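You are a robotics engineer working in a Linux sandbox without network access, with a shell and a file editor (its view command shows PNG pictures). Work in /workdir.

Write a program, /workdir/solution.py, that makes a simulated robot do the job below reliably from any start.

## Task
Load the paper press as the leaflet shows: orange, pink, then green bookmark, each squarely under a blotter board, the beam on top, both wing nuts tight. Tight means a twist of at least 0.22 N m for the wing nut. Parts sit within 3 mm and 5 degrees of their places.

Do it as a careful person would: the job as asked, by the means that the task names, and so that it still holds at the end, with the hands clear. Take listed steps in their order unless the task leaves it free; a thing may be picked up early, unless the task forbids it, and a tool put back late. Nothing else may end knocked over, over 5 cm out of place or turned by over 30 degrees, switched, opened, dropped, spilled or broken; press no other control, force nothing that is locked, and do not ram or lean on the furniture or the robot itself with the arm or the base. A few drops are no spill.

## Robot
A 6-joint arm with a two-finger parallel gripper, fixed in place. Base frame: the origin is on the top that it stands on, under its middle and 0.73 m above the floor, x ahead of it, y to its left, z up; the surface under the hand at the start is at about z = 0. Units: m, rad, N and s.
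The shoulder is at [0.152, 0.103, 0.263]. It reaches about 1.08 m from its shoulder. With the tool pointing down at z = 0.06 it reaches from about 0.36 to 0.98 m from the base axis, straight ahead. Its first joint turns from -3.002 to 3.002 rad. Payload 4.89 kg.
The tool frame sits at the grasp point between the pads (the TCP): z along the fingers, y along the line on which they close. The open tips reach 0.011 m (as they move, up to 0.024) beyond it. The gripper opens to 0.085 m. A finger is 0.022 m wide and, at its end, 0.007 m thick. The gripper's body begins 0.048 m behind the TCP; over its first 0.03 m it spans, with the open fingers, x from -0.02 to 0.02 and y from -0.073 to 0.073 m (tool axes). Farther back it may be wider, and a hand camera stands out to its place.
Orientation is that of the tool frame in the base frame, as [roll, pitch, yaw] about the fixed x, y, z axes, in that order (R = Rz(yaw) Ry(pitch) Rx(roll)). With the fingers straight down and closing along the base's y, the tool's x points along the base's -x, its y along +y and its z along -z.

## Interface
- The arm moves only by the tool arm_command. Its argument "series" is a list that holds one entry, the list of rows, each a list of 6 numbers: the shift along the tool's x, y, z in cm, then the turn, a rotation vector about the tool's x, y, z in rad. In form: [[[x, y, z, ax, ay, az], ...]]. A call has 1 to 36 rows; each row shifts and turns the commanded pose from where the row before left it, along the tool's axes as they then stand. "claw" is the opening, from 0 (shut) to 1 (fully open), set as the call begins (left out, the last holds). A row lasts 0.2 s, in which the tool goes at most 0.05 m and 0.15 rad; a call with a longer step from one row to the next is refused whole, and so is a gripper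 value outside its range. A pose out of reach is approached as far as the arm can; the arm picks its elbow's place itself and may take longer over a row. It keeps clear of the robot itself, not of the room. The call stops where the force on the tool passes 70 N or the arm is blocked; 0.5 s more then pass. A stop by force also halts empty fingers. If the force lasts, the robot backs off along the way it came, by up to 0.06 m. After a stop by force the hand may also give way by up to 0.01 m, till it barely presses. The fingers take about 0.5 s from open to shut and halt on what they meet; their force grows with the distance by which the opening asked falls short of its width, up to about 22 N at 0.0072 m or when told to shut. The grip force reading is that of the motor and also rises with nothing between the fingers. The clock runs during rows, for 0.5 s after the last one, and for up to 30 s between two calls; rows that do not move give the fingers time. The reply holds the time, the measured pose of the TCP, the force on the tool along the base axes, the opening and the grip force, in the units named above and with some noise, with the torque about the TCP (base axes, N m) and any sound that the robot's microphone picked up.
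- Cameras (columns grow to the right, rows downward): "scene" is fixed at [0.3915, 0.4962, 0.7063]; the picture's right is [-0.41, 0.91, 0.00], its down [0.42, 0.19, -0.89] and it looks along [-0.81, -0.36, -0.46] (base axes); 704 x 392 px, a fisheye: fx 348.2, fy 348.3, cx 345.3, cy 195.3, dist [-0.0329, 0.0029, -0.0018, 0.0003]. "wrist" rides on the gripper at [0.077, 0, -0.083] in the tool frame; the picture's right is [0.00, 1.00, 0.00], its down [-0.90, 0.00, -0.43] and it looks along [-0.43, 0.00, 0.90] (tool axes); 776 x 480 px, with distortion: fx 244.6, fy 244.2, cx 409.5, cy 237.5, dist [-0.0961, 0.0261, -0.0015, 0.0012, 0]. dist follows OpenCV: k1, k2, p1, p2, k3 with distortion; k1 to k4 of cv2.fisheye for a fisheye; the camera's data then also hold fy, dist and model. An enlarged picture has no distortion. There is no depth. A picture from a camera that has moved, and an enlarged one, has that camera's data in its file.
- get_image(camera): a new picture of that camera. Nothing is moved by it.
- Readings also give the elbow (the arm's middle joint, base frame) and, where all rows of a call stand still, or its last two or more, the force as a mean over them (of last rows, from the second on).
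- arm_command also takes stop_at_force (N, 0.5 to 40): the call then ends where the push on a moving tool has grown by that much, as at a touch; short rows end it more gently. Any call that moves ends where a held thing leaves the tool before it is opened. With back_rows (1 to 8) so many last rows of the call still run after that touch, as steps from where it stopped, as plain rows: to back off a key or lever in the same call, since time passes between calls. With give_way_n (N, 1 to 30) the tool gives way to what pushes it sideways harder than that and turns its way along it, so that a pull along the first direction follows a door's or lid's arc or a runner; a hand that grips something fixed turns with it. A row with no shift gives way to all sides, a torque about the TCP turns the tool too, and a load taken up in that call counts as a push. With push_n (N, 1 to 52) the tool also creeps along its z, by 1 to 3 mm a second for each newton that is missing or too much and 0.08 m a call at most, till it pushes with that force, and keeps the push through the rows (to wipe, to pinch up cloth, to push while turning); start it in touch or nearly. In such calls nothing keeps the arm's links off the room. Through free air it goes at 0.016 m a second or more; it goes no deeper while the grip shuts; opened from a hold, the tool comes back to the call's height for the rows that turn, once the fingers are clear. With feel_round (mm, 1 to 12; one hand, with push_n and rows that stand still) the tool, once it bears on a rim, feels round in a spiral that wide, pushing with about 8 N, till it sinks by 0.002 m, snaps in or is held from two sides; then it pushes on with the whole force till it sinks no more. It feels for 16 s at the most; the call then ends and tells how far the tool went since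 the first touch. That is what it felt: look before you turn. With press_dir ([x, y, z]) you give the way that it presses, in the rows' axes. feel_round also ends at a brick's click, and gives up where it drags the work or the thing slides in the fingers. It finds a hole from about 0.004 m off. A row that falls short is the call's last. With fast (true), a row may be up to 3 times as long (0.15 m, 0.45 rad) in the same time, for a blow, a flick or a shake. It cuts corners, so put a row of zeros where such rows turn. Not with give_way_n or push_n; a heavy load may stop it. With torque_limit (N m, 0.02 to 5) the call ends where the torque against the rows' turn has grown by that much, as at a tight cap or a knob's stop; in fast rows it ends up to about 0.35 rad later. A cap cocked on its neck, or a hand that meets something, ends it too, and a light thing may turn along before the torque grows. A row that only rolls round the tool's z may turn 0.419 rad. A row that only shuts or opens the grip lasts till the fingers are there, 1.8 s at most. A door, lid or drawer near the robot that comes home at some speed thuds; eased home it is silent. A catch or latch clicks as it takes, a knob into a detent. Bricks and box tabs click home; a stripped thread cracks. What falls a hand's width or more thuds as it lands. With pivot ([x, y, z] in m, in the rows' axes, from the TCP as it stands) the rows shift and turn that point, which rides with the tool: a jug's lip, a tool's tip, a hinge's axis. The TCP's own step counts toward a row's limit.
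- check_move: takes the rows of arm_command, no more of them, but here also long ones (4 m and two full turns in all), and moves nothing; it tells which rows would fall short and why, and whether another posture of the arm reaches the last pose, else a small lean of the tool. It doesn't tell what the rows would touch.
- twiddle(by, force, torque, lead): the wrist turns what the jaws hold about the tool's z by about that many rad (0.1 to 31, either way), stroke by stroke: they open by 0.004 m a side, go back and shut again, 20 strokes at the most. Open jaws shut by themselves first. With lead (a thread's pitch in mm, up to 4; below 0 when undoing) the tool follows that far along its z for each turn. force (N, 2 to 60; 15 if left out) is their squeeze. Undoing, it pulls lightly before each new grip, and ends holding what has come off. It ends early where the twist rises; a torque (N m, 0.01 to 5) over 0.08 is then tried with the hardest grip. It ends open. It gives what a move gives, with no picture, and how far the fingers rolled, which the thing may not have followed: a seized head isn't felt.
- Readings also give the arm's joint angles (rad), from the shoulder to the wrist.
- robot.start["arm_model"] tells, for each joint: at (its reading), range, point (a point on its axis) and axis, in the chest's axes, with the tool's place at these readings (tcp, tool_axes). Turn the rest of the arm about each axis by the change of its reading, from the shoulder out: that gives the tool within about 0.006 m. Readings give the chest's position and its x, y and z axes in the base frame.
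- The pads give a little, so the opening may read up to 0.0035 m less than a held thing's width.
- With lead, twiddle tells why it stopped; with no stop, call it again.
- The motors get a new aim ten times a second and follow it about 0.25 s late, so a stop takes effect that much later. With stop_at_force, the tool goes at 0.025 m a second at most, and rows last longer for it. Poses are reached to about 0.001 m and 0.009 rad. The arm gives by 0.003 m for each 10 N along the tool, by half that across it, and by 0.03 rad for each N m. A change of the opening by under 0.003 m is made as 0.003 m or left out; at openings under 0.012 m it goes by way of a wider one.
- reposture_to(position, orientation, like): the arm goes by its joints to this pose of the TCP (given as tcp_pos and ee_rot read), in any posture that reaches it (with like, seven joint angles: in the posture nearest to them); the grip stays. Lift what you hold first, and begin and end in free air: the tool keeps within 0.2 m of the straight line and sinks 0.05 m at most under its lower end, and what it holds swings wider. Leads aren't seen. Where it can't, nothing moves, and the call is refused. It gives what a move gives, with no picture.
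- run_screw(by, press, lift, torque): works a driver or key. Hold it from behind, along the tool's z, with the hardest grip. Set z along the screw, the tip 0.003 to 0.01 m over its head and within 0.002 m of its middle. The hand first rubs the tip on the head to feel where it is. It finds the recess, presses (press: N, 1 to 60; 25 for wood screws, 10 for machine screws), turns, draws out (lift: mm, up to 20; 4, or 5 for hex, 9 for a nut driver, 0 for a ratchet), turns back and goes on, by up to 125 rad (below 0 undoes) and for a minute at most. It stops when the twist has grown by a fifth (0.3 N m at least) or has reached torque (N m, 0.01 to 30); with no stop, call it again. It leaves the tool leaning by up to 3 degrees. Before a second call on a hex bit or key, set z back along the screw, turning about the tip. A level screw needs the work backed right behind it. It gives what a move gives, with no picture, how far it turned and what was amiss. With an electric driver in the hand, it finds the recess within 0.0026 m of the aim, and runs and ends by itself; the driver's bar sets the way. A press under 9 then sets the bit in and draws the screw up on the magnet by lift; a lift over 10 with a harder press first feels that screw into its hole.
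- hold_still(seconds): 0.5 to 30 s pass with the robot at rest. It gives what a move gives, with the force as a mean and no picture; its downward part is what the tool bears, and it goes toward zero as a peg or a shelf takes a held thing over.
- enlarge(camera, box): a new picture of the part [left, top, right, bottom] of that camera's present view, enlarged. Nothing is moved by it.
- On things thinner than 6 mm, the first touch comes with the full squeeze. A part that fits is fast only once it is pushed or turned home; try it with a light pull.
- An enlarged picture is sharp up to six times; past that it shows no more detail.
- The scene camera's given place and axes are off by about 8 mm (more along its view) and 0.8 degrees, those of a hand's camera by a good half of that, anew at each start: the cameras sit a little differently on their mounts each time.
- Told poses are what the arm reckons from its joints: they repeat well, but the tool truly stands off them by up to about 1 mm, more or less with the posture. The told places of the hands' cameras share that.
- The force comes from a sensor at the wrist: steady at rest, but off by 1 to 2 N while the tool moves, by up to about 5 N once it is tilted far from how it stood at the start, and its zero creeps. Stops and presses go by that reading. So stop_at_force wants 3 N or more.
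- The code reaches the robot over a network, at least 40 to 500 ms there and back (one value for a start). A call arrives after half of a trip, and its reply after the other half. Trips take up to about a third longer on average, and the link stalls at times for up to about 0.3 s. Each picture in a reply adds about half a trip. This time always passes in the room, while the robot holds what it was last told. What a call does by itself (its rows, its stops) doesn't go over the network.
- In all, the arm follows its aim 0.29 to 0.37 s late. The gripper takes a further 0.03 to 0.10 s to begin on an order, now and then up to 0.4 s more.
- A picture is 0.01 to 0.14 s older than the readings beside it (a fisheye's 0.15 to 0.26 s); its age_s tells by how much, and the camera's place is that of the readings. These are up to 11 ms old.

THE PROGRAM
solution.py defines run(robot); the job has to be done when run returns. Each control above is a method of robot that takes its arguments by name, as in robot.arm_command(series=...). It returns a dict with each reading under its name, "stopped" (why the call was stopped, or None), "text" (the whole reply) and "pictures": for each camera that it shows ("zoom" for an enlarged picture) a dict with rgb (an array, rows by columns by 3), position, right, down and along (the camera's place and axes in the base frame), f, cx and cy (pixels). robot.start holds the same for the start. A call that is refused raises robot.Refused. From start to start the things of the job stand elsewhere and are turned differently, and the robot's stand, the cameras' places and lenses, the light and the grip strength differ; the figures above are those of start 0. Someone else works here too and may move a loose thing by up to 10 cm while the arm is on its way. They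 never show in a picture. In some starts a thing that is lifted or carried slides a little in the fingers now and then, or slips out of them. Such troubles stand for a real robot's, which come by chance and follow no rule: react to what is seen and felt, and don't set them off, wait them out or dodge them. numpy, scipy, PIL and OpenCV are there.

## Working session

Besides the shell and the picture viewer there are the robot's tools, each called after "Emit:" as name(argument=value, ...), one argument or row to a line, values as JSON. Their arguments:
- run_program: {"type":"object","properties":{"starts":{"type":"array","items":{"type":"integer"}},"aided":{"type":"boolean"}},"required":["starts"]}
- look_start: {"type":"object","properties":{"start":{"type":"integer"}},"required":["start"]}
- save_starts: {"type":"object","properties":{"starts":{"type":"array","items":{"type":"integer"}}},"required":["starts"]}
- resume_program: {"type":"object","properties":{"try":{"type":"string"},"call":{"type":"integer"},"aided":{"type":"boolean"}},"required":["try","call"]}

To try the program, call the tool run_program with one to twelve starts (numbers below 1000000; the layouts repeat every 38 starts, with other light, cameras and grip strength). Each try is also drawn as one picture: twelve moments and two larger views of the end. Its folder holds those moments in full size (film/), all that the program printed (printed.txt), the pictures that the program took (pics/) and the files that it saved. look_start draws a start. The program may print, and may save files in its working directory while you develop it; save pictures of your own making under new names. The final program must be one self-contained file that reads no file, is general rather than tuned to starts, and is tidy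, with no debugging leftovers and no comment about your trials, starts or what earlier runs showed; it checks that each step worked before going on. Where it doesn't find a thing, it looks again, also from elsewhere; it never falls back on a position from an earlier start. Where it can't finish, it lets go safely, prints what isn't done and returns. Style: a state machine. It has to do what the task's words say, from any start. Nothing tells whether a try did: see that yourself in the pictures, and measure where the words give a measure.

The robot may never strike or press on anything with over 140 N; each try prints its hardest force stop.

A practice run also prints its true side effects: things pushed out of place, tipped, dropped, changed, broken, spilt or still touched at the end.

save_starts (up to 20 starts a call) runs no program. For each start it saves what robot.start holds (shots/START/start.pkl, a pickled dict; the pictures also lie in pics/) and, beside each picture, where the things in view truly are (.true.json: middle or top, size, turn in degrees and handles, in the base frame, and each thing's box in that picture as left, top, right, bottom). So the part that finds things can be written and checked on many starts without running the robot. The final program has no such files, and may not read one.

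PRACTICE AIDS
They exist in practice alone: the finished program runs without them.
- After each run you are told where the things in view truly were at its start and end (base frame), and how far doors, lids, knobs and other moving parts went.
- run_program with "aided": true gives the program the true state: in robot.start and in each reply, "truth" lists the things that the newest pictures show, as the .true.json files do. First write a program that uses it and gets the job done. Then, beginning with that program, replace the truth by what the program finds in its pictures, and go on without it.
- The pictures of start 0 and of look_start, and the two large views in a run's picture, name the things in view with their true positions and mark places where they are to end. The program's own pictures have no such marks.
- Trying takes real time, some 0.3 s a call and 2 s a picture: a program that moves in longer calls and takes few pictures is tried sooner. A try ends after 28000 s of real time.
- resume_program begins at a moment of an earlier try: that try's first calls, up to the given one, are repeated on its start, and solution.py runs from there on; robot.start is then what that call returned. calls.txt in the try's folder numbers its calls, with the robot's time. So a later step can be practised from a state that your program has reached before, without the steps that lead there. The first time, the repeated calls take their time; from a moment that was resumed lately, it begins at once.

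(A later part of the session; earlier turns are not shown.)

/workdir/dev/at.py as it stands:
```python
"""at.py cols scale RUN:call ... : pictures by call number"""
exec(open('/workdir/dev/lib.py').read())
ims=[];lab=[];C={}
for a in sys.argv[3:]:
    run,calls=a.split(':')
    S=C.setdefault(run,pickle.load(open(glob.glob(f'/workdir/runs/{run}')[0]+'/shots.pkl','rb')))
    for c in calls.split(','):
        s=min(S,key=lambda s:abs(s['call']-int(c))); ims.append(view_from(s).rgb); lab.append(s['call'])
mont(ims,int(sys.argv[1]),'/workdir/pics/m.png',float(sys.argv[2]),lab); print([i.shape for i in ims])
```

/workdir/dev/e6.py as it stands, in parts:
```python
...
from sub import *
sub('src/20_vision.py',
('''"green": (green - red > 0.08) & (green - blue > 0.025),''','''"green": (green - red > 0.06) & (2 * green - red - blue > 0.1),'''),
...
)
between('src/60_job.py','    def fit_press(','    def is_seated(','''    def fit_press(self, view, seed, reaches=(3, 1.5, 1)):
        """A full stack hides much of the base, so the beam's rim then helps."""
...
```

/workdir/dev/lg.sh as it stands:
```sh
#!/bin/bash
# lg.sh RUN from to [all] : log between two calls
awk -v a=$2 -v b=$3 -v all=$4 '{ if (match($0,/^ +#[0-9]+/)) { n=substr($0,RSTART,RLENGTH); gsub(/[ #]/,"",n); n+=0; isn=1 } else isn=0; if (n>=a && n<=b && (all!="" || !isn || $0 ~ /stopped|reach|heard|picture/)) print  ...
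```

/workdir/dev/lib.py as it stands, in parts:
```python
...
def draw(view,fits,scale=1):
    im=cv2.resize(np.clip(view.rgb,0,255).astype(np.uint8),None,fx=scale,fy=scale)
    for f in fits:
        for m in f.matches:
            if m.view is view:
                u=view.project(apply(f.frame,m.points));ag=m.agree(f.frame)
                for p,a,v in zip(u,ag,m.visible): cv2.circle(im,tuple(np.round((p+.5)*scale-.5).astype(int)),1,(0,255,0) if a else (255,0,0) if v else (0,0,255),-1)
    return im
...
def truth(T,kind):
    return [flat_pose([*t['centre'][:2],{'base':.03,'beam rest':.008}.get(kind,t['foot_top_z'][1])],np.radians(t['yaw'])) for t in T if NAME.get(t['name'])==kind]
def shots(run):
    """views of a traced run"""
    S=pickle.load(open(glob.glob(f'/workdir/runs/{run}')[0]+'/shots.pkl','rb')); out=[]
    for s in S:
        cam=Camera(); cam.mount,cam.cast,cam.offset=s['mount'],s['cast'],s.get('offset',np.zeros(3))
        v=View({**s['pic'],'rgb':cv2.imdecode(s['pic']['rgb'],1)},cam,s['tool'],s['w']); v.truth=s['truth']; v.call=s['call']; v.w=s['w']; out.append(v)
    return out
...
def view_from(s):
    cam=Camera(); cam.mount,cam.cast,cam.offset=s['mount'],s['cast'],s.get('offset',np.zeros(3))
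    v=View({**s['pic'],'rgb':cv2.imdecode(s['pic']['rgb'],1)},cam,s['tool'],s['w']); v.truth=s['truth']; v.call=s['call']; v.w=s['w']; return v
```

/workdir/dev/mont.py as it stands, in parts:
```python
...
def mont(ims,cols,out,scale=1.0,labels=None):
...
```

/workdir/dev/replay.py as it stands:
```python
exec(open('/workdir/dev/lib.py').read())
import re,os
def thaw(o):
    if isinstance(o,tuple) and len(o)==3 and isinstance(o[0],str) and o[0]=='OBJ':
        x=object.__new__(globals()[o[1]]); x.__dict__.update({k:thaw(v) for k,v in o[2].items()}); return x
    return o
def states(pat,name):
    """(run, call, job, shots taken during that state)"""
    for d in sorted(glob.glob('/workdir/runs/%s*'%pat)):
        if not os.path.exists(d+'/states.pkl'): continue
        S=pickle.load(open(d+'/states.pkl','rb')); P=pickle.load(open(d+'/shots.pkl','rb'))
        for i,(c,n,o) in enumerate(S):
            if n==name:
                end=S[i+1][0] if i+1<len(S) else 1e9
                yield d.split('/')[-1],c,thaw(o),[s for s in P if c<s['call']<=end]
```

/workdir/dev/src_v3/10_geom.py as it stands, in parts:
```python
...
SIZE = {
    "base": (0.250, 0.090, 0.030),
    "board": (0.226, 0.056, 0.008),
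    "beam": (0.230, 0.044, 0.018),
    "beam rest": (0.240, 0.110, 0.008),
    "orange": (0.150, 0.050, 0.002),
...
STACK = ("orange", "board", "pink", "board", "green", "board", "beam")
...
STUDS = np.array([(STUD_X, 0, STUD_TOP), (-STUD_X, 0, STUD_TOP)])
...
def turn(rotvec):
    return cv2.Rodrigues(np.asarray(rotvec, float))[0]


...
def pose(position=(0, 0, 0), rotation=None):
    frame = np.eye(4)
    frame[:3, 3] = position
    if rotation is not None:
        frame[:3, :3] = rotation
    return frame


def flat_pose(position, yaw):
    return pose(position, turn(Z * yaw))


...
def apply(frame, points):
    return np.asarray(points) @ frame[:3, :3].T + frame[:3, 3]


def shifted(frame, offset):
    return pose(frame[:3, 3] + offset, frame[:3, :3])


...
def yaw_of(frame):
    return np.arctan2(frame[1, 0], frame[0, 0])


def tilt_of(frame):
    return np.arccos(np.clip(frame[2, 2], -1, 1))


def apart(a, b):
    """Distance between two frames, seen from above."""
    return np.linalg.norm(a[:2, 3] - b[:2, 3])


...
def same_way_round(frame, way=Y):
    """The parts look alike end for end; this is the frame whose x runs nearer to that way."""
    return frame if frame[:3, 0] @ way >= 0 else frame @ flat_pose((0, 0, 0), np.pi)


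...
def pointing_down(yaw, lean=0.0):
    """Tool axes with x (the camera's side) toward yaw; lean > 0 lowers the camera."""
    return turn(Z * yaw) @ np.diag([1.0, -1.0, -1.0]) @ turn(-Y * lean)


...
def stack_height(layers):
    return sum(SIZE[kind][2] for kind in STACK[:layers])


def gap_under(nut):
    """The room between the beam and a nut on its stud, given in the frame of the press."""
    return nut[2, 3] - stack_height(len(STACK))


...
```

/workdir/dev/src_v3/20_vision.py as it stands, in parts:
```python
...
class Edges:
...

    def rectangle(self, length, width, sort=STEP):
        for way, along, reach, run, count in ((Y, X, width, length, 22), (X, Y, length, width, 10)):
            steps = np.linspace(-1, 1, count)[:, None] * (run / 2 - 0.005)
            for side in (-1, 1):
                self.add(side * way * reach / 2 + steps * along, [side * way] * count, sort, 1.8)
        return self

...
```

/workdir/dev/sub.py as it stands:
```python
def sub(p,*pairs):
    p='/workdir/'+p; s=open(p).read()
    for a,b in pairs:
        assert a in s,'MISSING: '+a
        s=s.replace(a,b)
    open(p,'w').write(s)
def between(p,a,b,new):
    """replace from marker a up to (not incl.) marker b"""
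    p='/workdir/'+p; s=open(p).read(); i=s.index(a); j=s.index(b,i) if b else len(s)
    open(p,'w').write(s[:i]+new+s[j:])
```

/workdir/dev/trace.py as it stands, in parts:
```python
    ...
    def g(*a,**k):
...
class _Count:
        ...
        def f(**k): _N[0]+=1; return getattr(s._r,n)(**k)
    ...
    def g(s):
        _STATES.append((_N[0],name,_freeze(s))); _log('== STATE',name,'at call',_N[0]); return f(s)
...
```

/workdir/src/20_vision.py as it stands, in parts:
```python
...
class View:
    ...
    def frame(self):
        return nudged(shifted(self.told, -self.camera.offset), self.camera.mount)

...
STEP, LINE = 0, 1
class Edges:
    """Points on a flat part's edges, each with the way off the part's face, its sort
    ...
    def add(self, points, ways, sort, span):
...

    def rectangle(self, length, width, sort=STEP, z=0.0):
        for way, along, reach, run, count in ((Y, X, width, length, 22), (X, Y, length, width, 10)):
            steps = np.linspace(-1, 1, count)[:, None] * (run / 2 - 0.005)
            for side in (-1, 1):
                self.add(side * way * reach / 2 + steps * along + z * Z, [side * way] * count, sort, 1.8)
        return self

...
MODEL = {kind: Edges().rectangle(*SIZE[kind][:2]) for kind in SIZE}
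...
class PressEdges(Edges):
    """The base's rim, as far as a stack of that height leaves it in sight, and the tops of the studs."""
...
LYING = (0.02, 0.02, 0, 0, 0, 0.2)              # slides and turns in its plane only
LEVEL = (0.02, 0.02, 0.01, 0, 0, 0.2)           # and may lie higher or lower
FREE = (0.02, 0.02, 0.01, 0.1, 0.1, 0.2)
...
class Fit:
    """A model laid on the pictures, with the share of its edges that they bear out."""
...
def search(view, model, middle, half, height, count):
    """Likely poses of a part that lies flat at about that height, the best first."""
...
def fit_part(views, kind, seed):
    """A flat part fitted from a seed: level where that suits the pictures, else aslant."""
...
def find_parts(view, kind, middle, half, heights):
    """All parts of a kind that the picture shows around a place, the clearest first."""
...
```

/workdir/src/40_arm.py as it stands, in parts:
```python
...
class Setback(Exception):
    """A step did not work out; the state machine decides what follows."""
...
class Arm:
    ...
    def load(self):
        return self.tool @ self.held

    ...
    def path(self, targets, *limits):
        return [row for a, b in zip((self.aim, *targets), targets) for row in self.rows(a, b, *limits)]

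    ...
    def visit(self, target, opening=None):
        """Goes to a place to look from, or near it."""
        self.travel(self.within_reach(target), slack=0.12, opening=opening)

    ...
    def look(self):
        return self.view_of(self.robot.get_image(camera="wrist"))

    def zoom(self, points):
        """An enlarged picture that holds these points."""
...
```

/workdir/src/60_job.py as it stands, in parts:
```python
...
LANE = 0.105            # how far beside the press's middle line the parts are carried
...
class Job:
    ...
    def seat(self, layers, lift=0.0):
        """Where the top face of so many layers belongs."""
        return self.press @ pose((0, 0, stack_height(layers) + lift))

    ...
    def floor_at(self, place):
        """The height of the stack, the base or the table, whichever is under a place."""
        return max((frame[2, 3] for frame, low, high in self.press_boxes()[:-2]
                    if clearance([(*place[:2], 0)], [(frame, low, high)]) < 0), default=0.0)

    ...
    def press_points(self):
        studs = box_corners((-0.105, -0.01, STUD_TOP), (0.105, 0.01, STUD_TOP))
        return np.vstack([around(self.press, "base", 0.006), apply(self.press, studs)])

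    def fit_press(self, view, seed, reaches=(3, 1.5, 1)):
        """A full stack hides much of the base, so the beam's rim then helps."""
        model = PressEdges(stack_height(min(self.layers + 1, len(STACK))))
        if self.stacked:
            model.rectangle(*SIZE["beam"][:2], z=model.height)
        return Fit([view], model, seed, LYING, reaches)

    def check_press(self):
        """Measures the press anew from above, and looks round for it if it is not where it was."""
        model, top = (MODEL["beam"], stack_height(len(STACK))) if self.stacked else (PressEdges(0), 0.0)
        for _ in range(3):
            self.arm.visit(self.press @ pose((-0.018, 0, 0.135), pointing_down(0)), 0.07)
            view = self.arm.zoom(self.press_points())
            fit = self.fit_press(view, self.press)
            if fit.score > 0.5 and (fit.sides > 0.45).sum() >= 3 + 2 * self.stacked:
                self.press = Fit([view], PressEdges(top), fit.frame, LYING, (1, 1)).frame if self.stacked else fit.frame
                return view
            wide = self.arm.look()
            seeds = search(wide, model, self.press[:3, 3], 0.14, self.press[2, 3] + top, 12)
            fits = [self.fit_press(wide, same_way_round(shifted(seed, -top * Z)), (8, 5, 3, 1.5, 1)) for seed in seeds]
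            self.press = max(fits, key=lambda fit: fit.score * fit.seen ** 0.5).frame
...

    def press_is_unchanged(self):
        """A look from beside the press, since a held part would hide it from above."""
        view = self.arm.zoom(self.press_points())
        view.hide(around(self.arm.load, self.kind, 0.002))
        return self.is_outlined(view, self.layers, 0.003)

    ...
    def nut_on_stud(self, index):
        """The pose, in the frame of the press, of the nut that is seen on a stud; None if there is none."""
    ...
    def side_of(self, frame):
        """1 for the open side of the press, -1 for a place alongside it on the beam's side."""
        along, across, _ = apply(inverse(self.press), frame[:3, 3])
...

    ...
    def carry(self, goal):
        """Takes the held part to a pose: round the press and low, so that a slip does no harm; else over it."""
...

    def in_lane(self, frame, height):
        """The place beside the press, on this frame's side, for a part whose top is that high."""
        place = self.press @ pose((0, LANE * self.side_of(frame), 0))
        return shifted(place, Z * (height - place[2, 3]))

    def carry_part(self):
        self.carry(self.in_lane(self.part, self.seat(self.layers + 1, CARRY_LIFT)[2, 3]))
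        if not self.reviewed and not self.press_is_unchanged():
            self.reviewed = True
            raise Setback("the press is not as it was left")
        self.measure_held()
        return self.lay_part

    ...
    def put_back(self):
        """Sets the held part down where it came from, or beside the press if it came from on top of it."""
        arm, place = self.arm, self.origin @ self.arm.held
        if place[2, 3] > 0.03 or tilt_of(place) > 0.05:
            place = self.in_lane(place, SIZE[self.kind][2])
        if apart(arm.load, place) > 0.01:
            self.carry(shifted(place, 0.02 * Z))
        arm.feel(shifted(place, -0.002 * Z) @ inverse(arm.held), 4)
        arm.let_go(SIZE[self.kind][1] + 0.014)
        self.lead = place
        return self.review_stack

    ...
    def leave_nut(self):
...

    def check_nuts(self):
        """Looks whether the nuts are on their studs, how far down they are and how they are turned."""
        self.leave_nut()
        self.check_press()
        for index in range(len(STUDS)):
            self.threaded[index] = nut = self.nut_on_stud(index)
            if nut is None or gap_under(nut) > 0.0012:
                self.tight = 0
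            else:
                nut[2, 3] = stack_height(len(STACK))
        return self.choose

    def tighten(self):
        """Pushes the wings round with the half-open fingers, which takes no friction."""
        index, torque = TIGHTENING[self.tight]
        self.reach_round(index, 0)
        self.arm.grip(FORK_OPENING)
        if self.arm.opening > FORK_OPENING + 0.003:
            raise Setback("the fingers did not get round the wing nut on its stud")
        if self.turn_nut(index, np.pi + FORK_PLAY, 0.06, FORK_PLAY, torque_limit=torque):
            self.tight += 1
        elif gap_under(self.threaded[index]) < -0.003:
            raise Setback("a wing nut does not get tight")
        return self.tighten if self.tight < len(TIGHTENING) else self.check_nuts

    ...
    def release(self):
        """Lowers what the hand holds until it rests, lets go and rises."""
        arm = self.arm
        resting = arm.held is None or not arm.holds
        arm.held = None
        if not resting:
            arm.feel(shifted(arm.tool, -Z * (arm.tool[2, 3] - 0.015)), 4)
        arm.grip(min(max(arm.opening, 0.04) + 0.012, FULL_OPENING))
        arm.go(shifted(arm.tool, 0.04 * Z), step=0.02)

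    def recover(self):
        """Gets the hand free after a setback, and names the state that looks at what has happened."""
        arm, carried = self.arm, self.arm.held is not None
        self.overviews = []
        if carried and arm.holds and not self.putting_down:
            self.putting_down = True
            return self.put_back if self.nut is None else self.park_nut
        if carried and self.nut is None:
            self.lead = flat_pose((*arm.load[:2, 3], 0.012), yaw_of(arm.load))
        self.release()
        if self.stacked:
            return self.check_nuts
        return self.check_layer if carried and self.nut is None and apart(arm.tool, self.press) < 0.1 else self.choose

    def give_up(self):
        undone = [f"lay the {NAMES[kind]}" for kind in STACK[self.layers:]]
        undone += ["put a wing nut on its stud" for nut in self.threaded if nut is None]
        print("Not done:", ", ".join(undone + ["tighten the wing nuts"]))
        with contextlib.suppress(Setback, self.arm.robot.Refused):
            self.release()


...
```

```bash
cd /workdir && cat > dev/t_v.py <<'EOF'
exec(open('/workdir/dev/replay.py').read())
RIM=Edges().rectangle(*SIZE['beam'][:2]); ims=[]
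for run,c,J,P in states('03[35]','check_nuts'):
    if c>660 and '16' in run or not P: continue
    v=view_from(P[0]); T=truth(v.truth,'base')
    if not T: continue
    T=same_way_round(T[0]); f=Fit([v],RIM,J.seat(7),LYING,(3,1.5,1)); g=Fit([v],PressEdges(.048),shifted(f.frame,-.048*Z),LYING,(1.5,1))
    e=lambda fr: np.round((apply(fr,STUDS)-apply(T,STUDS))[:,:2].ravel()*1e3,1)
    print(run,c,'s%.2f'%f.score,f.sides,'before',e(J.press),'beam',e(f.frame),'plain',e(g.frame),g.sides)
    ims.append(draw(v,[f,g])[:,250:550])
mont(ims[3:9],6,'/workdir/pics/m.png',.9,range(6))
EOF
python dev/t_v.py
```

```text
035_start0 741 s0.83 [0.74 0.84 1.   0.9 ] before [ 1.   0.4 -0.4  0.4] beam [ 1.9  0.6 -0.1  0.5] plain [1.4 1.4 0.1 1.3] [0.82 0.95 0.92 1.  ]
035_start0 831 s0.74 [0.58 0.95 0.5  0.8 ] before [ 0.9  0.8 -0.4  0.7] beam [1.9 0.3 0.1 0.2] plain [1.4 1.2 0.  1.1] [0.82 0.95 0.92 1.  ]
035_start0 879 s0.72 [0.47 1.   0.4  0.8 ] before [1.4 1.2 0.  1.1] beam [1.9 0.2 0.7 0.2] plain [1.4 1.3 0.2 1.3] [0.91 0.95 0.75 1.  ]
035_start11 477 s0.79 [0.5 1.  1.  0.8] before [0.2 0.3 0.  0.3] beam [0.7 0.3 0.5 0.3] plain [-0.4  0.9 -0.4  0.9] [1.   0.64 0.5  0.92]
035_start11 568 s0.77 [0.55 1.   0.5  0.9 ] before [ 0.   0.6 -0.2  0.6] beam [0.8 0.2 0.6 0.2] plain [-0.2  0.9 -0.   0.9] [1.   0.32 0.58 0.83]
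035_start11 616 s0.68 [0.45 1.   0.14 0.9 ] before [-0.3  0.9 -0.3  0.9] beam [ 0.5 -0.   0.4 -0. ] plain [-0.6  0.8 -0.5  0.8] [1.   0.59 0.92 0.83]
035_start16 353 s0.66 [1.   0.09 1.   1.  ] before [-0.1 -0.1 -0.4 -0.1] beam [-0.9 -0.6  0.2 -0.6] plain [-0.5 -0.2 -0.2 -0.2] [0.14 0.91 0.57 0.75]
035_start16 443 s0.66 [1.   0.36 0.   0.9 ] before [ 0.1  0.8 -0.1  0.8] beam [-1.  -0.1 -0.1 -0.1] plain [-0.5  0.4 -0.8  0.4] [0.23 0.95 0.78 0.75]
035_start16 504 s0.59 [0.95 0.09 0.8  0.8 ] before [0.5 0.4 0.1 0.4] beam [ 0.8 -0.2  0.6 -0.2] plain [ 0.8  0.3 -0.4  0.3] [0.18 0.86 0.78 0.75]
035_start16 559 s0.52 [0.9  0.05 0.4  0.88] before [ 0.2 16.9  0.2 16.9] beam [ 0.9 17.2  0.5 17.2] plain [ 0.5 17.1 -0.5 17.1] [0.5  0.86 0.29 0.67]
035_start16 591 s0.48 [0.9 0.  0.6] before [ 0.5 16.  -0.5 16. ] beam [ 0.3 16.8  0.4 16.8] plain [ 0.3 16.5 -0.4 16.5] [0.05 0.91 0.57 0.42]
035_start16 623 s0.51 [0.76 0.18 0.6  0.71] before [ 0.1 15.3 -0.5 15.3] beam [-0.2 16.1  0.8 16.1] plain [-0.6 15.5  0.2 15.5] [0.55 0.64 0.43 0.5 ]
035_start16 655 s0.51 [0.95 0.05 0.2  0.78] before [-0.6 14.6 -0.6 14.6] beam [-0.7 15.1  0.5 15.1] plain [-1.  16.1 -0.5 16.1] [0.73 0.91 0.71 0.25]
035_start28 546 s0.93 [0.95 0.95 0.86 0.9 ] before [-0.2 -0.4 -0.2 -0.4] beam [ 0.5 -1.6  0.3 -1.6] plain [ 0.3 -0.5  0.5 -0.5] [1.   1.   0.92 1.  ]
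035_start28 637 s0.86 [0.95 0.9  0.57 0.8 ] before [-0.1  0.6  0.2  0.6] beam [ 0.3 -1.1  0.2 -1.1] plain [0.1 0.2 0.2 0.2] [1.   0.95 1.   1.  ]
035_start28 696 s0.78 [0.95 0.76 0.43 0.7 ] before [0.1 0.2 0.2 0.2] beam [ 0.9 -1.8  1.  -1.8] plain [ 0.4 -0.2  0.2 -0.2] [1. 1. 1. 1.]
```

View /workdir/pics/m.png

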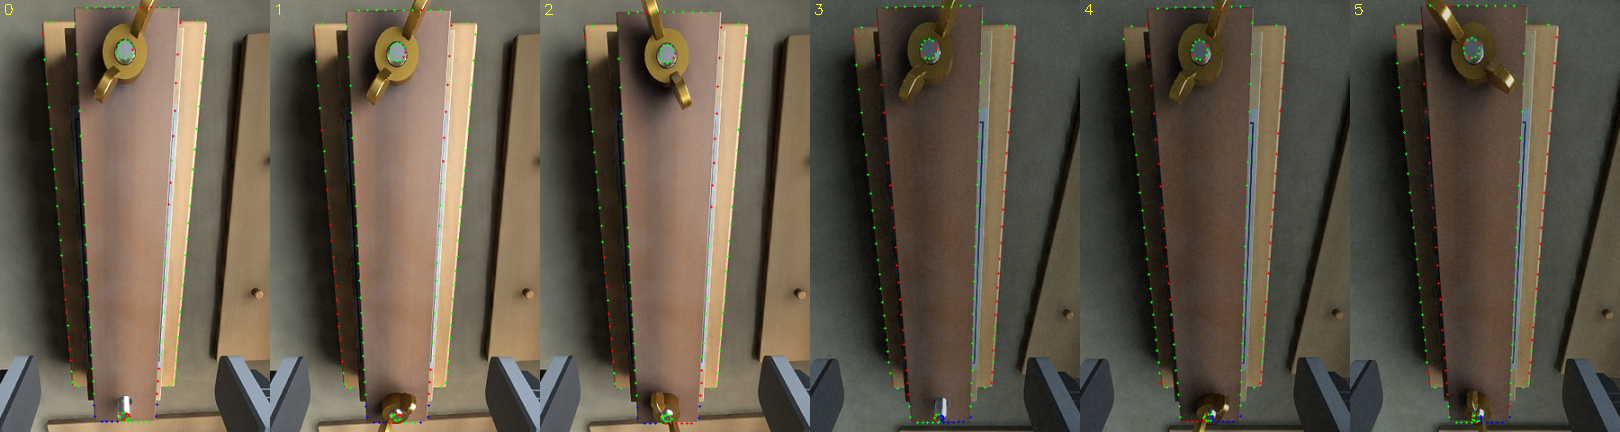

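```bash
cd /workdir && cat > dev/t_v.py <<'EOF'
exec(open('/workdir/dev/replay.py').read())
for run,c,J,P in states('035_start16','check_nuts'):
  for s in P:
    if s['pic'].get('dist') is None: continue
    v=view_from(s); T=same_way_round(truth(v.truth,'base')[0])
    seeds=search(v,MODEL['beam'],T[:3,3]+(.03,-.05,0),.14,.078,12)
    out=[]
    for sd in seeds:
        sd=same_way_round(shifted(sd,-.048*Z)); f=J.fit_press(v,sd,(8,5,3,1.5,1)); g=Fit([v],PressEdges(.048),sd,LYING,(5,3,1.5,1))
        out.append('%.0f:%.2f/%.0f:%.2f'%(apart(f.frame,T)*1e3,f.score*f.seen**.5,apart(g.frame,T)*1e3,g.score*g.seen**.5))
    print(s['call'],*out[:8])
EOF
python dev/t_v.py
```

```text
509 0:0.64/1:0.85 8:0.56/7:0.69 27:0.57/27:0.64 34:0.54/31:0.69 27:0.55/22:0.75 23:0.41/25:0.48 127:0.42/126:0.57 49:0.54/43:0.72
984 1:0.63/1:0.75 9:0.62/8:0.75 34:0.56/32:0.62 11:0.36/13:0.37 9:0.32/9:0.35 28:0.54/25:0.62 28:0.56/29:0.65 49:0.39/46:0.34
987 6:0.57/6:0.66 10:0.57/7:0.68 30:0.57/29:0.63 43:0.31/44:0.33 121:0.34/119:0.43 34:0.59/32:0.65 29:0.35/29:0.31 116:0.36/117:0.40
990 0:0.69/1:0.80 10:0.29/13:0.40 31:0.58/33:0.64 14:0.61/7:0.68 52:0.44/50:0.37 19:0.62/11:0.67 9:0.33/10:0.44 19:0.44/23:0.38
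```

```bash
cd /workdir && cat > dev/e7.py <<'EOF'
import sys; sys.path.insert(0,'/workdir/dev')
from sub import *
sub('src/20_vision.py',
('''    def rectangle(self, length, width, sort=STEP, z=0.0):
''','''    def rectangle(self, length, width, sort=STEP):
'''),
('''self.add(side * way * reach / 2 + steps * along + z * Z, [side * way] * count, sort, 1.8)''','''self.add(side * way * reach / 2 + steps * along, [side * way] * count, sort, 1.8)'''),
)
between('src/60_job.py','    def fit_press(','    def press_is_unchanged(','''    def fit_press(self, view, seed, reaches=(3, 1.5, 1)):
        return Fit([view], PressEdges(stack_height(min(self.layers + 1, len(STACK)))), seed, LYING, reaches)

    def check_press(self, sure=False):
        """Measures the press anew from above.  Unless sure of its place, looks round for it if it is not seen."""
        model, top = (MODEL["beam"], stack_height(len(STACK))) if self.stacked else (PressEdges(0), 0.0)
        for _ in range(3):
            self.arm.visit(self.press @ pose((-0.018, 0, 0.135), pointing_down(0)), 0.07)
            view = self.arm.zoom(self.press_points())
            fit = self.fit_press(view, self.press, (1.5, 1) if sure else (3, 1.5, 1))
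            if sure or (fit.score > 0.5 and (fit.sides > 0.45).sum() >= 3):
                self.press = fit.frame
                return view
            wide = self.arm.look()
            seeds = search(wide, model, self.press[:3, 3], 0.14, self.press[2, 3] + top, 12)
            fits = [self.fit_press(wide, same_way_round(shifted(seed, -top * Z)), (8, 5, 3, 1.5, 1)) for seed in seeds]
            self.press = max(fits, key=lambda fit: fit.score * fit.seen ** 0.5).frame
        raise Setback("the press is not to be seen")

''')
between('src/60_job.py','    def check_nuts(','    def tighten(','''    def check_nuts(self):
        """Looks whether the nuts are on their studs, how far down they are and how they are turned."""
        self.leave_nut()
        self.threaded = [self.nut_on_stud(index) for index in range(len(STUDS))]
        before, any_seen = self.press, any(nut is not None for nut in self.threaded)
        self.check_press(any_seen)
        if not any_seen and apart(before, self.press) > 0.002:
            return self.check_nuts
        for nut in self.threaded:
            if nut is None or gap_under(nut) > 0.0012:
                self.tight = 0
            else:
                nut[2, 3] = stack_height(len(STACK))
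        return self.choose

''')
between('src/60_job.py','    def recover(','    def give_up(','''    def recover(self):
        """Gets the hand free after a setback, and names the state that looks at what has happened."""
        arm = self.arm
        self.overviews = []
        if arm.held is not None and not self.putting_down:
            self.putting_down = True
            return self.put_back if self.nut is None else self.park_nut
        lost, arm.lost = arm.lost if arm.held is None else arm.load, None
        self.release()
        if self.stacked:
            return self.check_nuts
        if lost is None or self.nut is not None:
            return self.choose
        self.lead = flat_pose((*lost[:2, 3], self.floor_at(lost[:3, 3]) + 0.012), yaw_of(lost))
        return self.check_layer if apart(lost, self.press) < 0.02 else self.choose

''')
sub('src/60_job.py',
('''        resting = arm.held is None or not arm.holds
        arm.held = None
        if not resting:
''','''        carrying, arm.held = arm.held is not None, None
        if carrying:
'''),
('''    def in_lane(self, frame, height):
        """The place beside the press, on this frame's side, for a part whose top is that high."""
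        place = self.press @ pose((0, LANE * self.side_of(frame), 0))
''','''    def in_lane(self, side, height):
        """The place on that side of the press for a part whose top is that high."""
        place = self.press @ pose((0, LANE * side, 0))
'''),
('self.carry(self.in_lane(self.part, self.seat(','self.carry(self.in_lane(self.side_of(self.part), self.seat('),
('''tilt_of(place) > 0.05:
            place = self.in_lane(place, SIZE''','''tilt_of(place) > 0.15:
            place = self.in_lane(1, SIZE'''),
)
EOF
python dev/e7.py; python dev/at.py 3 0.66 035_start12:228,232,236,355,359,363,470,474,480
```

```text
[(481, 776, 3), (480, 776, 3), (481, 776, 3), (481, 776, 3), (481, 776, 3), (481, 776, 3), (481, 776, 3), (480, 776, 3), (480, 776, 3)]
```

View /workdir/pics/m.png

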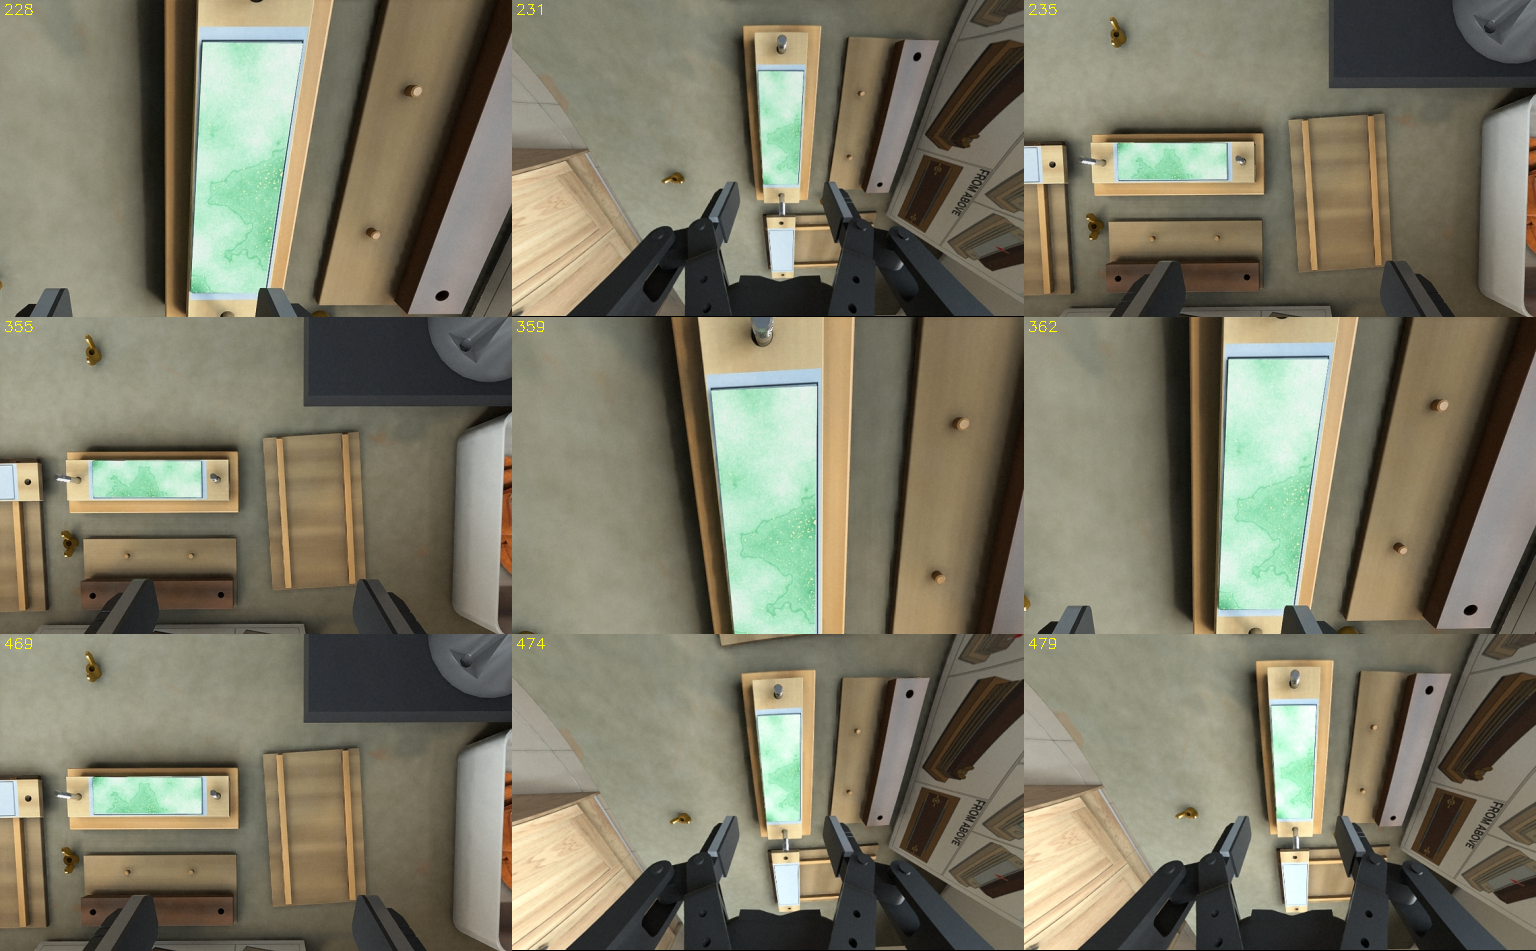

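```bash
cd /workdir && dev/lg.sh 035_start12 495 660 | grep -E "picture" | tr '\n' ' '; python dev/at.py 3 0.66 035_start12:497,499,500,504,545,547,580,583,604
```

```text
 #497 picture 186  #499 picture 187  #500 picture 188  #502 picture 189  #504 picture 190  #506 picture 191  #508 picture 192  #510 picture 193  #512 picture 194  #513 picture 195  #515 picture 196  #517 picture 197  #518 picture 198  #520 picture 199  #524 picture 200  #526 picture 201  #528 picture 202  #530 picture 203  #532 picture 204  #534 picture 205  #535 picture 206  #537 picture 207  #541 picture 208  #543 picture 209  #545 picture 210  #547 picture 211  #549 picture 212  #551 picture 213  #560 picture 214  #562 picture 215  #570 picture 216  #572 picture 217  #580 picture 218  #582 picture 219  #583 picture 220  #585 picture 221  #587 picture 222  #589 picture 223  #591 picture 224  #593 picture 225  #595 picture 226  #596 picture 227  #598 picture 228  #602 picture 229  #604 picture 230  #606 picture 231  #608 picture 232  #610 picture 233  #612 picture 234  #613 picture 235  #615 picture 236  #617 picture 237  #618 picture 238  #620 picture 239  #624 picture 240  #626 picture 241  #628 picture 242  #630 picture 243  #632 picture 244  #634 picture 245  #635 picture 246  #637 picture 247  #639 picture 248  #640 picture 249  #642 picture 250  #646 picture 251  #648 picture 252  #650 picture 253  #652 picture 254  #654 picture 255  #656 picture 256  #657 picture 257  #659 picture 258 [(481, 776, 3), (481, 776, 3), (480, 776, 3), (481, 776, 3), (481, 776, 3), (481, 776, 3), (481, 776, 3), (480, 776, 3), (481, 776, 3)]
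```

View /workdir/pics/m.png

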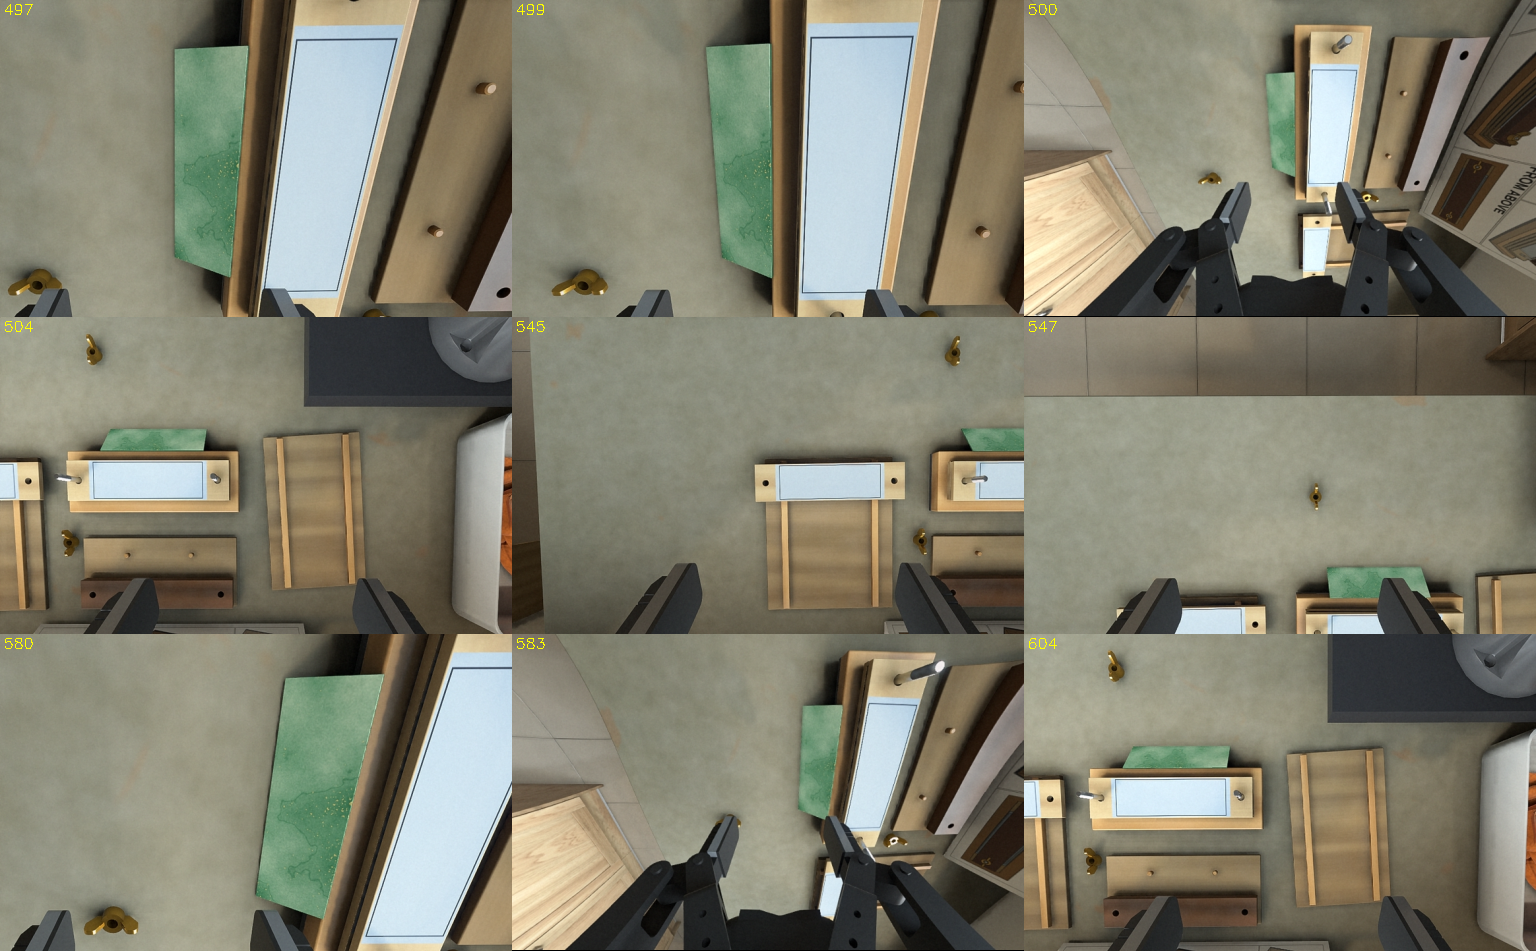

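```bash
cd /workdir && dev/lg.sh 035_start12 547 580 a | cut -c1-150; cat > dev/t_lean.py <<'EOF'
exec(open('/workdir/dev/replay.py').read())
P=pickle.load(open('/workdir/runs/035_start12/shots.pkl','rb'))
def at(c): return view_from(min(P,key=lambda s:abs(s['call']-c)))
print([t for t in at(499).truth if 'green' in t['name']])
for c in (500,504,545,547,583,604,613):
    v=at(c); t=time.time(); F=find_parts(v,'green',np.array([.2,-.45,0]),.2,[.014]); print(c,'%.1fs'%(time.time()-t),[(np.round(f[:3,3]*1e3),np.round(np.degrees(tilt_of(f)))) for f in F])
EOF
python dev/t_lean.py
```

```text
 #547 picture 211
 < find_parts [(178.4 -432.8 18.0|-29.4 -29.3 86.7) (184.7 -480.7 -3.3|0.0 0.0 89.9)]  (1.5s)
> inspect green (178.4 -432.8 18.0|-29.4 -29.3 86.7)
 #548 t893.7 (133.2 -445.1 140.5|-0.3 0.3 90.1) w66.5 g0.1 F[-0.5 -0.8  0.4] Tz0.020 q6 -0.14 
 #549 picture 212
 #550 t895.5 (178.5 -445.1 139.8|0.0 -0.2 90.1) w66.5 g0.0 F[-0.4 -0.4 -0.3] Tz0.020 q6 -0.04 
 #551 picture 213
 < inspect (179.2 -431.8 16.8|-30.1 -30.0 86.5)  (0.2s)
 < find_part take_part  (6.0s)
== STATE take_part at call 551
> take_part
 #553 t898.9 (147.0 -461.5 118.1|-8.1 -52.1 94.1) w60.5 g0.0 F[-1.2  1.4  2. ] Tz-0.040 q6 -0.64 
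 #554 t900.6 (158.9 -449.4 41.4|-7.9 -52.0 94.0) w60.5 g0.1 F[-0.9  1.7  1.6] Tz-0.030 q6 -0.62 
 #555 t901.9 (159.9 -450.1 41.5|-8.0 -52.0 94.1) w60.5 g0.0 F[-1.   1.5  1.7] Tz-0.040 q6 -0.62 
 #556 t903.3 (162.1 -447.7 38.7|-7.9 -52.1 94.0) w59.8 g0.0 F[0.1 1.3 2.7] Tz0.050 q6 -0.62 stopped in row 4: FORCE
 ! take_part SETBACK the fingers came down on something at the green
== STATE recover at call 556
> recover
> release
 #557 t904.9 (162.0 -447.7 39.1|-8.0 -52.1 93.9) w72.1 g0.1 F[-0.7  2.2  3.6] Tz-0.080 q6 -0.62
 #558 t906.5 (161.9 -447.8 79.0|-8.0 -52.0 94.0) w72.1 g0.1 F[-1.3  1.3  0.9] Tz-0.040 q6 -0.62 
 < release None  (0.0s)
 < recover choose  (0.0s)
== STATE find_part at call 558
> find_part
> inspect green (179.2 -431.8 16.8|-30.1 -30.0 86.5)
 #559 t909.5 (134.6 -444.6 139.6|0.1 0.3 90.3) w66.1 g0.1 F[-0.1  0.1 -0.7] Tz0.040 q6 -0.14 
 #560 picture 214
 #561 t911.0 (179.1 -443.9 139.7|0.1 0.3 90.3) w66.1 g0.1 F[-0.3 -0.1 -0.1] Tz0.040 q6 -0.04 
 #562 picture 215
 < inspect (179.2 -431.9 17.0|-30.1 -30.0 86.4)  (0.1s)
 < find_part take_part  (0.1s)
== STATE take_part at call 562
> take_part
 #564 t914.2 (147.1 -435.7 118.3|-8.0 -51.9 94.2) w59.8 g0.0 F[-1.   1.2  1.7] Tz-0.010 q6 -0.65 
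 #565 t916.0 (159.9 -424.9 42.1|-8.1 -51.8 94.3) w59.8 g0.1 F[-0.8  1.1  1.3] Tz0.010 q6 -0.64 
 #566 t917.4 (162.7 -422.8 38.7|-8.2 -51.8 94.2) w59.8 g0.0 F[-0.4  1.4  2.9] Tz-0.030 q6 -0.63 stopped in row 4: FORCE
 ! take_part SETBACK the fingers came down on something at the green
== STATE recover at call 566
> recover
> release
 #567 t919.0 (162.6 -422.8 39.0|-8.1 -51.8 94.1) w72.1 g0.1 F[-0.9  1.7  2.7] Tz-0.040 q6 -0.63
 #568 t920.6 (162.5 -423.0 78.5|-8.2 -51.8 94.2) w72.1 g0.0 F[-1.   1.6  0.9] Tz-0.060 q6 -0.63 
 < release None  (0.0s)
 < recover choose  (0.0s)
== STATE find_part at call 568
> find_part
> inspect green (179.2 -431.9 17.0|-30.1 -30.0 86.4)
 #569 t923.6 (134.1 -444.3 140.4|0.2 -0.3 90.2) w66.1 g0.0 F[-0.2 -0.3 -0.2] Tz0.030 q6 -0.14 
 #570 picture 216
 #571 t925.1 (179.2 -443.5 140.3|0.2 -0.3 90.2) w66.1 g0.0 F[ 0.4  0.3 -0.2] Tz0.040 q6 -0.04 
 #572 picture 217
 < inspect (179.4 -431.9 16.9|-30.1 -30.0 86.5)  (0.1s)
 < find_part take_part  (0.1s)
== STATE take_part at call 572
> take_part
 < take_part drag_part  (0.0s)
== STATE drag_part at call 573
> drag_part
 #574 t926.8 (179.3 -432.1 141.4|-0.0 0.2 90.2) w0.0 g23.6 F[-0.6 -0.7 -0.3] Tz0.020 q6 -0.04 
 #575 t928.6 (179.3 -432.0 55.9|-0.0 0.2 90.2) w0.0 g23.4 F[ 0.  -0.6  0.7] Tz0.030 q6 -0.04 
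 #576 t930.4 (178.7 -432.2 43.6|-0.0 0.2 90.2) w0.0 g23.4 F[-0.2 -0.2 -0.2] Tz0.030 q6 -0.04 stopped in row 6: FORCE
 #577 t936.0 (133.9 -431.9 24.1|-0.1 0.1 90.2) w0.0 g24.0 F[2.3 0.  3.3] Tz0.040 q6 -0.15 
 #578 t937.2 (133.4 -431.6 52.8|-0.0 0.2 90.2) w0.0 g23.6 F[-0.3 -0.1 -0.7] Tz0.010 q6 -0.14 
 < drag_part find_part  (0.0s)
== STATE find_part at call 578
> find_part
> inspect green (134.4 -432.0 16.9|-30.1 -30.0 86.5)
 #579 t939.0 (88.6 -444.6 139.6|0.2 -0.0 90.2) w66.5 g0.0 F[0.2 0.2 0.1] Tz0.030 q6 -0.24 
 #580 picture 218
[{'name': 'green bookmark', 'centre': [0.181, -0.431, 0.016], 'size': [0.15, 0.05, 0.002], 'yaw': -90.0, 'tilt': 38, 'foot_top_z': [0.0, 0.032]}]
500 0.8s []
504 0.8s []
545 0.6s []
547 0.9s [(array([ 178., -433.,   18.]), np.float64(37.0)), (array([ 185., -481.,   -3.]), np.float64(0.0))]
583 0.6s [(array([ 185., -383.,    2.]), np.float64(0.0))]
604 0.6s []
613 0.6s []
```

```bash
cd /workdir && cat > dev/e8.py <<'EOF'
import sys; sys.path.insert(0,'/workdir/dev')
from sub import *
between('src/20_vision.py','def fit_part(','def find_parts(','''def fit_part(views, kind, seed):
    """A flat part fitted from a seed: level where that suits the pictures, else aslant."""
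    level = Fit(views, MODEL[kind], seed, LEVEL)
    if level.score > 0.88 or kind == "base":
        return level
    starts = [level.frame] + [seed @ pose(rotation=turn(X * roll)) for roll in (0.6, -0.6, 0.3, -0.3)]
    aslant = max((Fit(views, MODEL[kind], start, FREE, (8, 5, 5, 3, 1.5, 1)) for start in starts), key=lambda fit: fit.score)
    return aslant if aslant.score > level.score + 0.1 else level


''')
EOF
python dev/e8.py; cat > dev/t_lean.py <<'EOF'
exec(open('/workdir/dev/replay.py').read())
P=pickle.load(open('/workdir/runs/035_start12/shots.pkl','rb'))
def at(c): return view_from(min(P,key=lambda s:abs(s['call']-c)))
for c in (500,504,508,520,543,545,547,583,585,587,589,591,596,598,604,613,618):
    v=at(c); t=time.time(); F=find_parts(v,'green',np.array([.2,-.45,0]),.2,[.014]); print(c,np.round(v.frame[:3,3]*1e3),'%.1fs'%(time.time()-t),[(np.round(f[:3,3]*1e3),int(np.degrees(tilt_of(f)))) for f in F],[(t['centre'],t.get('tilt')) for t in v.truth if 'green' in t['name']])
EOF
python dev/t_lean.py; dev/lg.sh 035_start12 578 600 | cut -c1-150
```

```text
500 [ 198. -367.  250.] 1.0s [(array([ 180., -432.,   18.]), 36)] [([0.181, -0.431, 0.016], 38)]
504 [ 291. -280.  435.] 0.6s [] [([0.181, -0.431, 0.016], 38)]
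508 [  72. -579.  435.] 1.3s [(array([ 178., -433.,   18.]), 37), (array([ 185., -477.,   -3.]), 0)] [([0.181, -0.431, 0.016], 38)]
520 [ 109. -815.  434.] 1.2s [] [([0.181, -0.431, 0.016], 38)]
543 [ 290. -280.  435.] 0.6s [] [([0.181, -0.431, 0.016], 38)]
545 [ 270. -762.  435.] 0.5s [] [([0.181, -0.431, 0.016], 38)]
547 [  73. -580.  436.] 1.3s [(array([ 178., -433.,   18.]), 37), (array([ 185., -481.,   -3.]), 0)] [([0.181, -0.431, 0.016], 38)]
583 [ 134. -368.  222.] 0.9s [(array([ 180., -431.,   17.]), 37), (array([ 185., -383.,    2.]), 0)] [([0.181, -0.43, 0.016], 38)]
585 [ 290. -530.  437.] 0.7s [] [([0.181, -0.43, 0.016], 38)]
587 [ 291. -280.  435.] 0.7s [(array([ 195., -428.,   45.]), 20)] [([0.181, -0.43, 0.016], 38)]
589 [ 268. -761.  435.] 0.5s [] [([0.181, -0.43, 0.016], 38)]
591 [  72. -579.  435.] 1.3s [(array([ 179., -433.,   19.]), 37), (array([ 183., -461.,    4.]), 33), (array([ 182., -488.,   10.]), 13)] [([0.181, -0.43, 0.016], 38)]
596 [ 186. -415.  222.] 0.8s [(array([ 180., -432.,   18.]), 37)] [([0.181, -0.43, 0.016], 38)]
598 [ 107. -815.  435.] 1.3s [(array([ 178., -489.,   32.]), 22)] [([0.181, -0.43, 0.016], 38)]
604 [ 292. -280.  435.] 0.6s [] [([0.181, -0.43, 0.016], 38)]
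613 [ 185. -416.  222.] 0.7s [(array([ 180., -431.,   18.]), 37)] [([0.181, -0.43, 0.016], 38)]
618 [ 184. -336.  222.] 0.6s [(array([ 181., -432.,   18.]), 37)] [([0.181, -0.43, 0.016], 38)]
 < drag_part find_part  (0.0s)
== STATE find_part at call 578
> find_part
> inspect green (134.4 -432.0 16.9|-30.1 -30.0 86.5)
 #580 picture 218
 #582 picture 219
 #583 picture 220
 < find_parts []  (1.6s)
 < inspect None  (1.8s)
 #585 picture 221
 < find_parts []  (1.4s)
 #587 picture 222
 < find_parts []  (1.3s)
 #589 picture 223
 < find_parts []  (1.3s)
 #591 picture 224
 < find_parts [(185.3 -478.6 -3.5|0.0 0.0 89.7)]  (1.4s)
> inspect green (185.3 -478.6 -3.5|0.0 0.0 89.7)
 #593 picture 225
 #595 picture 226
 #596 picture 227
 < find_parts []  (1.5s)
 < inspect None  (1.8s)
 #598 picture 228
 < find_parts []  (1.2s)
 ! find_part SETBACK the green was not found
== STATE recover at call 598
> recover
> release
 < release None  (0.0s)
 < recover choose  (0.0s)
== STATE find_part at call 600
> find_part
```

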